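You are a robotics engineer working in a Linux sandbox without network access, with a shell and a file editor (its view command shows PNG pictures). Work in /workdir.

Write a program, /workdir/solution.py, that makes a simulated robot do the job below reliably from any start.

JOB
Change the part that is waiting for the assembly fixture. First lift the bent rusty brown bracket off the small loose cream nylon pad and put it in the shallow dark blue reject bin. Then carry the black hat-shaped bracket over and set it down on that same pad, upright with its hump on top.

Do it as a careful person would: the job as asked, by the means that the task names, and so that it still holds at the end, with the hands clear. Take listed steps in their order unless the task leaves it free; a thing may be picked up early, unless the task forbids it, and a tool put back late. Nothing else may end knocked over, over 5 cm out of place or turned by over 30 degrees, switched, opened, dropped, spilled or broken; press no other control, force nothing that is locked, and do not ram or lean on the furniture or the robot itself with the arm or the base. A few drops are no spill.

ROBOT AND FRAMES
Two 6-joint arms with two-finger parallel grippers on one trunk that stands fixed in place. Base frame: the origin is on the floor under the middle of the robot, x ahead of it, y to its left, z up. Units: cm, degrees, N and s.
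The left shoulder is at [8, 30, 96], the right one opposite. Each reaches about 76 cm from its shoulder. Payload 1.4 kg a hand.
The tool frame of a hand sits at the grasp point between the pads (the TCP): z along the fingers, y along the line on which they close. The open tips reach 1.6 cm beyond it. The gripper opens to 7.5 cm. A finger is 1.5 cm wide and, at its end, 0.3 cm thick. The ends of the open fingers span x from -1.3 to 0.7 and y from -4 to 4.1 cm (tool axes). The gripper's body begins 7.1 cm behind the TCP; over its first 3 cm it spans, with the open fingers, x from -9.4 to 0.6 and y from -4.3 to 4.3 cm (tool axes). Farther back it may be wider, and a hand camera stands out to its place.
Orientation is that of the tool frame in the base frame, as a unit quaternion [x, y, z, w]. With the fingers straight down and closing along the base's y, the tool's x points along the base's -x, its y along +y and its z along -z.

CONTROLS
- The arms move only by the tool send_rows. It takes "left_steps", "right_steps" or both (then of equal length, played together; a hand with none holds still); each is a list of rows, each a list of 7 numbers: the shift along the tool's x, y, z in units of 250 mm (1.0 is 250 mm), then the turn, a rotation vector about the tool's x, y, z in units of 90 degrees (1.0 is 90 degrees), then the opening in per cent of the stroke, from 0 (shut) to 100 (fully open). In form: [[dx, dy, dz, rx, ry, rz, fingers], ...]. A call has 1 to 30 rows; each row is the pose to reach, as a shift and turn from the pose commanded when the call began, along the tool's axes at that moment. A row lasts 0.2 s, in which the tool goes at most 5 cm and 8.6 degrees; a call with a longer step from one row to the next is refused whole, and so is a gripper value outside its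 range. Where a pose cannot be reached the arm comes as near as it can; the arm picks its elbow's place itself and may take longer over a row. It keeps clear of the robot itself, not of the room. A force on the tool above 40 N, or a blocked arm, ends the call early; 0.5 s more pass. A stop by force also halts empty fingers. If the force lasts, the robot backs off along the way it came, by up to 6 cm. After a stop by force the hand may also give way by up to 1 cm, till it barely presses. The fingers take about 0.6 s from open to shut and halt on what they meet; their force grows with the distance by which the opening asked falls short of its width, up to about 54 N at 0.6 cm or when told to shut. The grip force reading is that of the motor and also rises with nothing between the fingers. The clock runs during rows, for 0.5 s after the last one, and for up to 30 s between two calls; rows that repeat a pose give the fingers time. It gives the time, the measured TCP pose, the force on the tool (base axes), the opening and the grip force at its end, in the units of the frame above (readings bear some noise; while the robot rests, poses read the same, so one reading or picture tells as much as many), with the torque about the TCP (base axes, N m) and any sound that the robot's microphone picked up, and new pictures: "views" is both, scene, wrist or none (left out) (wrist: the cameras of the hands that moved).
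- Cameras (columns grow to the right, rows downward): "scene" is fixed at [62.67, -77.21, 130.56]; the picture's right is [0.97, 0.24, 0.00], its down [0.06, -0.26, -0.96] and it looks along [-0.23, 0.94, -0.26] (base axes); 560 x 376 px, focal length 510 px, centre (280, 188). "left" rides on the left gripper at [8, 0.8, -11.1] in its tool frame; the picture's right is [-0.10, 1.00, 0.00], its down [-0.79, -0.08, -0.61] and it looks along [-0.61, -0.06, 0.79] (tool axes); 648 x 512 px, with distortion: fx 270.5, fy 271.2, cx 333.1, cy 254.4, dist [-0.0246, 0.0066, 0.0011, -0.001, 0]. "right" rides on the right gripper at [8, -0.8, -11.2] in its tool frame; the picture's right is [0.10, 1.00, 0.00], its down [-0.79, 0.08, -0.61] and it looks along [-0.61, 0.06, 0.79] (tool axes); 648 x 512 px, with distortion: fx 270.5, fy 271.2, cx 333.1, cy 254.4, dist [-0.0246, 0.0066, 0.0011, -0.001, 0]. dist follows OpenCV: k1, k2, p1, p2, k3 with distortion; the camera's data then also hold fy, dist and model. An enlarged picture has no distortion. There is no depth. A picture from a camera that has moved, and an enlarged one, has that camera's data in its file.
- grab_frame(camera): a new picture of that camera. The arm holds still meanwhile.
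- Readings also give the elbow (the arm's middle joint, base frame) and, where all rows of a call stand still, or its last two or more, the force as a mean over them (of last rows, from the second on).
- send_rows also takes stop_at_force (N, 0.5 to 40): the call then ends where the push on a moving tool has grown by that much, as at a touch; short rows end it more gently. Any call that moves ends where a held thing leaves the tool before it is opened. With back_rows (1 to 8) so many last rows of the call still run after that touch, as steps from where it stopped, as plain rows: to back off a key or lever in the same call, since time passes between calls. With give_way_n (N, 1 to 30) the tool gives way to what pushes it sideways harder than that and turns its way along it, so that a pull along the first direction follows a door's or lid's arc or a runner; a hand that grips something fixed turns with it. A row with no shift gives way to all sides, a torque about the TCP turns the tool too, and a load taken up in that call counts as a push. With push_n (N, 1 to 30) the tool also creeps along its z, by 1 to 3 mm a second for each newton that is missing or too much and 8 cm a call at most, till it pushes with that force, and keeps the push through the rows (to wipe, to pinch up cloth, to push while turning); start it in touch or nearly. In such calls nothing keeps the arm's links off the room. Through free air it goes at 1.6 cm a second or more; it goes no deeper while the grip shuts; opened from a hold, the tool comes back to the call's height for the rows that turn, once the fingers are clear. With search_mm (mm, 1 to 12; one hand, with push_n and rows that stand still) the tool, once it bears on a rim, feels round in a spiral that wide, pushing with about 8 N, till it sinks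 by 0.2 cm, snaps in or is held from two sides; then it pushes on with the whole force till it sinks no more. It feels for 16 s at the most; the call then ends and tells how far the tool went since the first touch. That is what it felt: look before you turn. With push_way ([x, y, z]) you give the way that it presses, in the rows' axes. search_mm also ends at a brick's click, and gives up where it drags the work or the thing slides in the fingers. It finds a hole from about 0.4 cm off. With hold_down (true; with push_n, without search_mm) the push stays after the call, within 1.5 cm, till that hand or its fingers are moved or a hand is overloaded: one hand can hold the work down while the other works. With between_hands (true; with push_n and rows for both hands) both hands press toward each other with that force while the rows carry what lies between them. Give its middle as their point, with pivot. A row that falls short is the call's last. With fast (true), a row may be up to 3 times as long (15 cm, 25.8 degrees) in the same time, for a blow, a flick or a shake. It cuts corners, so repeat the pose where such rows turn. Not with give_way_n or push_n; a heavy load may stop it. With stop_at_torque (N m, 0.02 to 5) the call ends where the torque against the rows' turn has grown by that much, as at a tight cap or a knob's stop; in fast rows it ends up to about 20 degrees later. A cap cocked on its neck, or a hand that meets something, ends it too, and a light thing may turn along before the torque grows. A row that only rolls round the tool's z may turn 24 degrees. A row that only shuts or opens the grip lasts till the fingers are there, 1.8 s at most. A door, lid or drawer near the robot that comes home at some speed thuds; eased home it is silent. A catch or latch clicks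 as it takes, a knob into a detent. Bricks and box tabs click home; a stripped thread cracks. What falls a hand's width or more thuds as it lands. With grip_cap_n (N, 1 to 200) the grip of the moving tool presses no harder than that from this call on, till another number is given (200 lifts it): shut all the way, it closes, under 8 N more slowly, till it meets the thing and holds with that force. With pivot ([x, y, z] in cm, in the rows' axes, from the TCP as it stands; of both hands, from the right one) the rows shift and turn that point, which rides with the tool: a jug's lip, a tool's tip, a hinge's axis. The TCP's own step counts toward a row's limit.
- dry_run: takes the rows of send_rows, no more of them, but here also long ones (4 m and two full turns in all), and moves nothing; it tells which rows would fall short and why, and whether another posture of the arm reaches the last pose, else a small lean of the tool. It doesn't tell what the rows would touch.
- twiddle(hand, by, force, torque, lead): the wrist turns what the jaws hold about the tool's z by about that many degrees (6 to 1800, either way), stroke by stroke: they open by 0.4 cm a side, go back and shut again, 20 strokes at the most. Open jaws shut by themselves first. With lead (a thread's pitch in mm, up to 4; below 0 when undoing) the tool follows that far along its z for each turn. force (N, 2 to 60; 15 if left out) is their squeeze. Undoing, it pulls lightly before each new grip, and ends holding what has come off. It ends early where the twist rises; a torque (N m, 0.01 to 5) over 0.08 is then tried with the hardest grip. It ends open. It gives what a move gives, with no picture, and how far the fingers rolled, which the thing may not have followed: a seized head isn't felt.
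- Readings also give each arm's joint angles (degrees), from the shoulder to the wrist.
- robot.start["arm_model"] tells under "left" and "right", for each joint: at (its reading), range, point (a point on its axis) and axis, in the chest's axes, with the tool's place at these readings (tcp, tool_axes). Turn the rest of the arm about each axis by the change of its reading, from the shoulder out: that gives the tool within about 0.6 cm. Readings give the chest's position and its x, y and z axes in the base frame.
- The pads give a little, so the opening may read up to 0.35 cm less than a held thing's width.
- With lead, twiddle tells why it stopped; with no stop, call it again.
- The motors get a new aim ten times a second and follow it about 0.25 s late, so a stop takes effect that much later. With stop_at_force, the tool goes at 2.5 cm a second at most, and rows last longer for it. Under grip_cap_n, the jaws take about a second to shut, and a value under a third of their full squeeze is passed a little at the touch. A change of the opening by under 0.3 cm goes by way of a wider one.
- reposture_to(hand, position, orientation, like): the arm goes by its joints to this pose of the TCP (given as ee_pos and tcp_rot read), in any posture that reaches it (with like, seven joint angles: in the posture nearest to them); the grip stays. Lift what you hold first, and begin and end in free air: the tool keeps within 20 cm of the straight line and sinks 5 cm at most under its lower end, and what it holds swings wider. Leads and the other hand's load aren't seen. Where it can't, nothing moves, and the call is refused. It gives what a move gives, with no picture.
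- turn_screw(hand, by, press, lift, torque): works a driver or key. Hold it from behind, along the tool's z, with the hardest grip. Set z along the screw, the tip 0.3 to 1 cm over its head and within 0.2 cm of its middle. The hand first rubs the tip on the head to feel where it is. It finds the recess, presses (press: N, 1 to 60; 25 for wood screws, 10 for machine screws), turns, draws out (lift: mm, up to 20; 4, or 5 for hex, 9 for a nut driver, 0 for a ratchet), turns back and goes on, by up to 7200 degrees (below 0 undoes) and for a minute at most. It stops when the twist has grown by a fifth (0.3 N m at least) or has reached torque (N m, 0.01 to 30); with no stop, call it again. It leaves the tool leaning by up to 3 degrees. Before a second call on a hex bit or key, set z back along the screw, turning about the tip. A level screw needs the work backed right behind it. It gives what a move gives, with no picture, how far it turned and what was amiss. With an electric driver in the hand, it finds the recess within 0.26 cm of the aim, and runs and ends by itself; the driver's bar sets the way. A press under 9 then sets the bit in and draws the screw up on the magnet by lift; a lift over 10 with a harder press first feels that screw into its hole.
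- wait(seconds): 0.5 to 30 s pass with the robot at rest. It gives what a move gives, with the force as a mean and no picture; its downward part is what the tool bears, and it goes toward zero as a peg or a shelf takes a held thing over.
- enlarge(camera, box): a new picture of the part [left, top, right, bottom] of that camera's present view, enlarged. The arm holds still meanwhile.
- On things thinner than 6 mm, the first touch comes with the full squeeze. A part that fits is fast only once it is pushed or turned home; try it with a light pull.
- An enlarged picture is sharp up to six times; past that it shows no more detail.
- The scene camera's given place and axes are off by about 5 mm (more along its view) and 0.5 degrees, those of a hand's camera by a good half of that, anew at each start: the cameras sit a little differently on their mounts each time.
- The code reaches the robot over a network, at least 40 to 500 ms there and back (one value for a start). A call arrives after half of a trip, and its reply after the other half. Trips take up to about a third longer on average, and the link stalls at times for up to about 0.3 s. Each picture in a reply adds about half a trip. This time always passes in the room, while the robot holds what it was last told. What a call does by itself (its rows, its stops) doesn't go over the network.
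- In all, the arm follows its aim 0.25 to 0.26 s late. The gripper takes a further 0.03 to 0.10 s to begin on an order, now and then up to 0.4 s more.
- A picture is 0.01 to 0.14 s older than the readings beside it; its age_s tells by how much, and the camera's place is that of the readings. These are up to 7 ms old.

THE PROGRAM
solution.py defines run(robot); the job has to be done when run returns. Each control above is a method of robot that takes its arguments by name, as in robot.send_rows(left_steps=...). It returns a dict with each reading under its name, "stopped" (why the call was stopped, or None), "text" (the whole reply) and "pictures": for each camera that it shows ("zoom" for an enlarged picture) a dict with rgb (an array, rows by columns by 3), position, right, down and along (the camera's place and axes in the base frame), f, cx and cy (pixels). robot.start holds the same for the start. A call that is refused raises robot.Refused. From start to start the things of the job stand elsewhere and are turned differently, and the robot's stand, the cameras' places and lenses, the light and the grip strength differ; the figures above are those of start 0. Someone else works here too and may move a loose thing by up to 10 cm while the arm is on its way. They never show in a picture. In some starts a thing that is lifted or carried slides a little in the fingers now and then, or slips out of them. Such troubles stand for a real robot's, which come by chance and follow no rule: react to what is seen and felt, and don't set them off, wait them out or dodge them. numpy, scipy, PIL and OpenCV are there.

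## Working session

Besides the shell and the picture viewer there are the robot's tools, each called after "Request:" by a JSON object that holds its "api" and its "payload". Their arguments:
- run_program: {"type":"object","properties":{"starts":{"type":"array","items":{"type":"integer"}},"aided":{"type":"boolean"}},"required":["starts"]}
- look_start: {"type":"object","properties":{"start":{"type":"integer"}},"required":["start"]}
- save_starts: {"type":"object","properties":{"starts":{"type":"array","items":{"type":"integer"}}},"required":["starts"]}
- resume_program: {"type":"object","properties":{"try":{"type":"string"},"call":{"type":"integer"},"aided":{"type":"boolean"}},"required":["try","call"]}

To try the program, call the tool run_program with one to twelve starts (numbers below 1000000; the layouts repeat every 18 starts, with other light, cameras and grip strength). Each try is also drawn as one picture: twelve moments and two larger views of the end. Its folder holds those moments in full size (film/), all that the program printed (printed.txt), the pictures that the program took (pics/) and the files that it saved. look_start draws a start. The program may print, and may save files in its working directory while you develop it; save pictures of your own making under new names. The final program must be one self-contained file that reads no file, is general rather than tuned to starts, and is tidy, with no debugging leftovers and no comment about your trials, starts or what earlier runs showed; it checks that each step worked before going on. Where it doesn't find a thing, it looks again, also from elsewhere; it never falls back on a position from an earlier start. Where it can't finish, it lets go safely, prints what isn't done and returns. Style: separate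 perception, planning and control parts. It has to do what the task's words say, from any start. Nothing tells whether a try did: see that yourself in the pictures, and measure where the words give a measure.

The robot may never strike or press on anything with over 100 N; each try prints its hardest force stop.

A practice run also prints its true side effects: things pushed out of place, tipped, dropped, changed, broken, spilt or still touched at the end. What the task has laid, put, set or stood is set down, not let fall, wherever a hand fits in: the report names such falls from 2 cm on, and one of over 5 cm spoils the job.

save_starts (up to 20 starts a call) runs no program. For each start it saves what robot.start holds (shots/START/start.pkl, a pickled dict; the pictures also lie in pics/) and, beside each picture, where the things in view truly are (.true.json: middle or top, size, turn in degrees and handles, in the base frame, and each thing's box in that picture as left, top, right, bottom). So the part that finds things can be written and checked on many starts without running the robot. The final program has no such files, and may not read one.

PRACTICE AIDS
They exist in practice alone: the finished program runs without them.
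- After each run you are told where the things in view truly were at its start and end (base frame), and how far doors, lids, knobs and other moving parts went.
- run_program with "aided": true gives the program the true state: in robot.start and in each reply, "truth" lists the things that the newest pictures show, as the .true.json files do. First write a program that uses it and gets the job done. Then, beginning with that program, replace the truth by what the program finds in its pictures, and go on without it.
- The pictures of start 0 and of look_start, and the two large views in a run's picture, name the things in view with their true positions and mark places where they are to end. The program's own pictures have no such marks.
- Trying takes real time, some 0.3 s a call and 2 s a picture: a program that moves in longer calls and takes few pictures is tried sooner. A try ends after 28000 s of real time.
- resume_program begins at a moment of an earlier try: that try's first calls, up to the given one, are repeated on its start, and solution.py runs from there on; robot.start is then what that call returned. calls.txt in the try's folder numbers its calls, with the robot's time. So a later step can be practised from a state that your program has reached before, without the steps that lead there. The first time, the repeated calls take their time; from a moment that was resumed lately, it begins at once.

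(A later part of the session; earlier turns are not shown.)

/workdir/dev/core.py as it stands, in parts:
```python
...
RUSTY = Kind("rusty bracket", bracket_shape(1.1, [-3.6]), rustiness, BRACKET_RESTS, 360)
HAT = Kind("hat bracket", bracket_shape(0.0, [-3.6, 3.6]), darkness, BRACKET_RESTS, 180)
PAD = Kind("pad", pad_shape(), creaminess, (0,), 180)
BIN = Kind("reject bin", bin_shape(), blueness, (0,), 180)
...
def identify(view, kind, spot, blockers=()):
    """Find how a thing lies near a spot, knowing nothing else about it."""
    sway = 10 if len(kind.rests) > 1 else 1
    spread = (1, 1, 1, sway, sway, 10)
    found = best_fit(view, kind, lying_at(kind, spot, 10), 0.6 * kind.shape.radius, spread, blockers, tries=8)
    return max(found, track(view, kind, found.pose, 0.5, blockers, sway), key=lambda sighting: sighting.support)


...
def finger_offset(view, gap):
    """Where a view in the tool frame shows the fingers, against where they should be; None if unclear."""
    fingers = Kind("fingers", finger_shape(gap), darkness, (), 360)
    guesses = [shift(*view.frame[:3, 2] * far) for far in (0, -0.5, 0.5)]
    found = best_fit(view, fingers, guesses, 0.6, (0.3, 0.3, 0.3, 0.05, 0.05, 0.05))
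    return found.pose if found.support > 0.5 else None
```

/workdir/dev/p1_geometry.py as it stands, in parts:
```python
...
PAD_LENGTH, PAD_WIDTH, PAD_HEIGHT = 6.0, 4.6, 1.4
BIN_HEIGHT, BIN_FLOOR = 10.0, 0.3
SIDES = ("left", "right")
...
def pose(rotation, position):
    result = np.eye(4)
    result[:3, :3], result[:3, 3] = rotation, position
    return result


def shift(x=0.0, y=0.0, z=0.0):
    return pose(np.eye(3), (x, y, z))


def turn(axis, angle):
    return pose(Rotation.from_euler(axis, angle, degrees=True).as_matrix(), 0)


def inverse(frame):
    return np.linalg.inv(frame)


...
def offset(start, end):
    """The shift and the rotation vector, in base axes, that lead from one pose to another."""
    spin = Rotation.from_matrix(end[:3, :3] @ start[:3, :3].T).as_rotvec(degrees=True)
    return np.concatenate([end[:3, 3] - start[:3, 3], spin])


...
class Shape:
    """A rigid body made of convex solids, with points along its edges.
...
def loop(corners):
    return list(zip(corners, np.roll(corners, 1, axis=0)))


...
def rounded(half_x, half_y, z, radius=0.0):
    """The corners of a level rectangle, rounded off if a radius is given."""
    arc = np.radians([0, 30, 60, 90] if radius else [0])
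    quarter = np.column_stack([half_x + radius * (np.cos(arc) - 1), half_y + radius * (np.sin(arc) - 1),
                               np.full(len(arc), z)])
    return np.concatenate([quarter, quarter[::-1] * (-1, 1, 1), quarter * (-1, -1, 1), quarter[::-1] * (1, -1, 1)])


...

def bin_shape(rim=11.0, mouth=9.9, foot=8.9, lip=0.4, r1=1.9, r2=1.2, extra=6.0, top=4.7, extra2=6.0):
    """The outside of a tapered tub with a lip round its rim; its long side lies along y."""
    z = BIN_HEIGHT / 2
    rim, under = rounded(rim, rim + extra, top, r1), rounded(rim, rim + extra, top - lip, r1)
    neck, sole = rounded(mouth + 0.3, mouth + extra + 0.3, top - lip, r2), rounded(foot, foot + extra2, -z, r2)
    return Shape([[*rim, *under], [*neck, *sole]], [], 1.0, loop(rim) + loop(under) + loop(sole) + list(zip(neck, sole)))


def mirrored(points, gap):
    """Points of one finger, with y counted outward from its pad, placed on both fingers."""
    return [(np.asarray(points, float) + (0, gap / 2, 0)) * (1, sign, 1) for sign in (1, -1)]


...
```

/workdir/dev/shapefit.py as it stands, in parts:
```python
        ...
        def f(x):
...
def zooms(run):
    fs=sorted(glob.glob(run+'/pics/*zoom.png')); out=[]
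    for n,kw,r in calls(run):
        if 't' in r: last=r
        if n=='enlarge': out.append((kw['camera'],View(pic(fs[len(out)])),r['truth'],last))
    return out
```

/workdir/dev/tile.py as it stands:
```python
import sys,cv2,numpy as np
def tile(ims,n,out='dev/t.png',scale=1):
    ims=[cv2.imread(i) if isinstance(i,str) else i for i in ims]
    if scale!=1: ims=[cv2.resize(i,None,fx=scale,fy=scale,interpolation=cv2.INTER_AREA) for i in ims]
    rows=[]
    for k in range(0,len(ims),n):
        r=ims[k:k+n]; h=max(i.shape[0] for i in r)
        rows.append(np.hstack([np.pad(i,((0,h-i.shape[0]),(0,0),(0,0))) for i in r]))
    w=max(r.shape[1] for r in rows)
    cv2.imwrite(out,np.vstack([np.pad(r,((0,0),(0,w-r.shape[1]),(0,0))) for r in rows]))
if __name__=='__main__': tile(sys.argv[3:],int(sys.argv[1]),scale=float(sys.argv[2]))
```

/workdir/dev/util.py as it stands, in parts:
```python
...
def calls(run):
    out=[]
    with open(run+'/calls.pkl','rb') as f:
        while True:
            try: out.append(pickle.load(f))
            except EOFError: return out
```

View /workdir/dev/t.png

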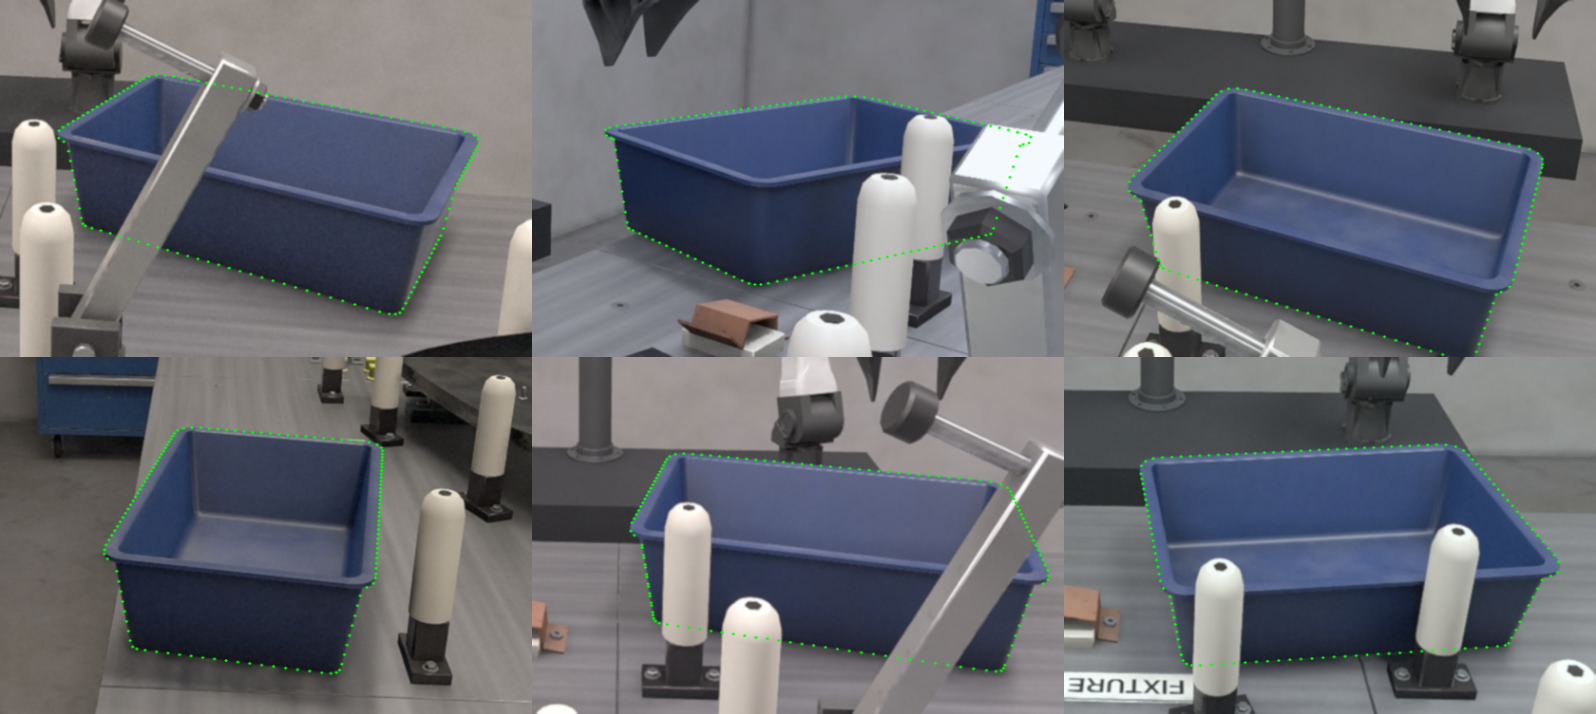

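```bash
cd /workdir && python3 - <<'EOF'
import re
s=open('dev/p1_geometry.py').read()
a=s.index('def bin_shape'); b=s.index('def mirrored')
s=s[:a]+'''def bin_shape():
    """The outside of a tapered tub with a lip round its rim; its long side lies along y."""
    def ring(wider, z, radius):
        return rounded(BIN_WIDTH / 2 + wider, BIN_LENGTH / 2 + wider, z, radius)
    rim, under = ring(BIN_LIP, 4.66, 2.0), ring(BIN_LIP, 4.3, 2.0)
    neck, sole = ring(0.0, 4.3, 1.0), ring(-BIN_TAPER, -BIN_HEIGHT / 2, 1.0)
    edges = loop(rim) + loop(under) + loop(sole) + list(zip(neck, sole))
    return Shape([[*rim, *under], [*neck, *sole]], [], 1.0, edges)


'''+s[b:]
s=s.replace('BIN_HEIGHT, BIN_FLOOR = 10.0, 0.3','BIN_LENGTH, BIN_WIDTH, BIN_HEIGHT = 33.0, 21.0, 10.0\nBIN_FLOOR, BIN_LIP, BIN_TAPER = 0.3, 0.83, 1.25')
open('dev/p1_geometry.py','w').write(s)
EOF
cat dev/p1_geometry.py dev/p2_fit.py dev/p3_search.py > dev/core.py
cat > dev/t2.py <<'EOF'
from shapefit import *
import time
np.set_printoptions(suppress=True,linewidth=200)
def true_pose(T,k):
    key={'rusty bracket':'rusty','hat bracket':'hat','pad':'pad','reject bin':'bin'}[k.name]
    t=[t for t in T if key in t['name']][0]; P=shift(*t['centre'])@turn('z',t['yaw']+(90 if k is PAD else 0))
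    return P@turn('y',-10.6) if k is RUSTY else P
def err(k,P,Q):
    o=min((offset(P@turn('z',a),Q) for a in range(0,360,k.period)),key=lambda o:np.linalg.norm(o[3:])); return f'{o[:3].round(1)} {np.linalg.norm(o[3:]):.0f}'
if __name__=='__main__':
  for run in sorted(glob.glob('runs/007*')):
    z=zooms(run); T=calls(run)[0][2]['truth']; out=[]; t0=time.time()
    for k,(cam,v,_,last) in zip((RUSTY,HAT,BIN),z):
        P=true_pose(T,k); f=identify(v,k,P[:3,3]+(1,1,0)); out.append(f'{err(k,P,f.pose)} s{f.support:.2f}')
    for cam,v,_,last in z[3:]:
        tool=pose(Rotation.from_quat(last[cam+'_tcp_rot']).as_matrix(),last[cam+'_ee_pos']); v.frame=inverse(tool)@v.frame
        F=finger_offset(v,7.5); out.append('none' if F is None else str(F[:3,3].round(2)))
    print(run[-2:],' | '.join(out),round(time.time()-t0,1))
EOF
python3 dev/t2.py; python3 dev/tile.py 4 0.6 $(for s in 18 20 21 24 27 30; do ls runs/007_start$s/pics/0*_{right,left}.png | grep -v 000_; done)
```

```text
18 [ 1.1 -0.2  0.1] 1 s0.80 | [ 1.  -0.1  0. ] 1 s0.92 | [ 0.6 -0.3  0.2] 0 s0.82 | [0.19 0.05 0.06] | [ 0.17 -0.03 -0.3 ] 1.7
19 [ 0.3  0.3 -0.2] 1 s0.76 | [ 0.9 -0.8  0.2] 1 s0.92 | [ 0.9 -0.7  0.5] 0 s0.68 | [ 0.13  0.21 -0.26] | [ 0.27 -0.22 -0.38] 2.0
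20 [0.8 0.9 0.1] 1 s0.78 | [ 0.6  0.9 -0.2] 1 s0.89 | [0.3 0.7 0. ] 1 s0.90 | [ 0.25 -0.09  0.29] | [-0.02 -0.25 -0.29] 2.0
21 [-0.8  0.5 -0.7] 1 s0.85 | [-0.9 -0.6  0.2] 1 s0.97 | [-0.9  0.3 -0.1] 1 s0.94 | [ 0.35  0.07 -0.84] | [-0.1   0.17 -0.25] 1.9
22 [ 0.3  0.5 -0.9] 1 s0.87 | [ 0.5  0.5 -0.9] 1 s0.84 | [ 0.3  0.5 -0.5] 0 s0.76 | [ 0.2  -0.34  0.14] | [-0.32 -0.01 -0.16] 2.1
23 [ 0.4 -0.3 -0.4] 1 s0.79 | [ 0.8 -0.4 -0.2] 1 s0.82 | [ 0.2 -0.4  0.2] 1 s0.88 | [ 0.38  0.28 -0.35] | [ 0.14 -0.23 -0.21] 1.9
24 [ 0.2 -0.2  0.4] 1 s0.82 | [0.  0.  0.3] 1 s0.93 | [-0.4  0.7  0.1] 0 s0.81 | [-0.25 -0.11  0.22] | [-0.11 -0.13 -0.27] 1.7
25 [-0.6  1.7 -0.4] 2 s0.83 | [-0.7  0.6  0.1] 1 s0.59 | [-1.1  0.7  0.6] 0 s0.87 | [ 0.22 -0.19 -0.45] | [-0.09  0.04 -0.17] 1.5
26 [-0.1  0.7  0.1] 1 s0.75 | [-0.1  0.7  0.2] 1 s0.76 | [-0.2  0.8  0.2] 1 s0.74 | [-0.18 -0.21  0.21] | [-0.14  0.06 -0.43] 1.6
27 [ 0.3 -0.4  0.6] 1 s0.78 | [-0.1  0.3  0.9] 1 s0.82 | [ 0.3 -0.3  0.8] 0 s0.88 | [-0.02 -0.06 -0.1 ] | [ 0.1  -0.13  0.04] 1.5
28 [ 0.8  1.4 -1.3] 2 s0.78 | [ 1.5  0.1 -0.8] 1 s0.94 | [ 1.2  0.7 -1. ] 1 s0.71 | [ 0.13  0.18 -0.5 ] | [-0.27 -0.34 -0.06] 1.7
30 [ 0.2 -0.9 -0.1] 1 s0.78 | [ 0.2 -0.8 -0.5] 1 s0.94 | [-0.5 -0.6  0.1] 1 s0.70 | [-0.17  0.25  0.33] | [0.11 0.13 0.12] 2.0
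```

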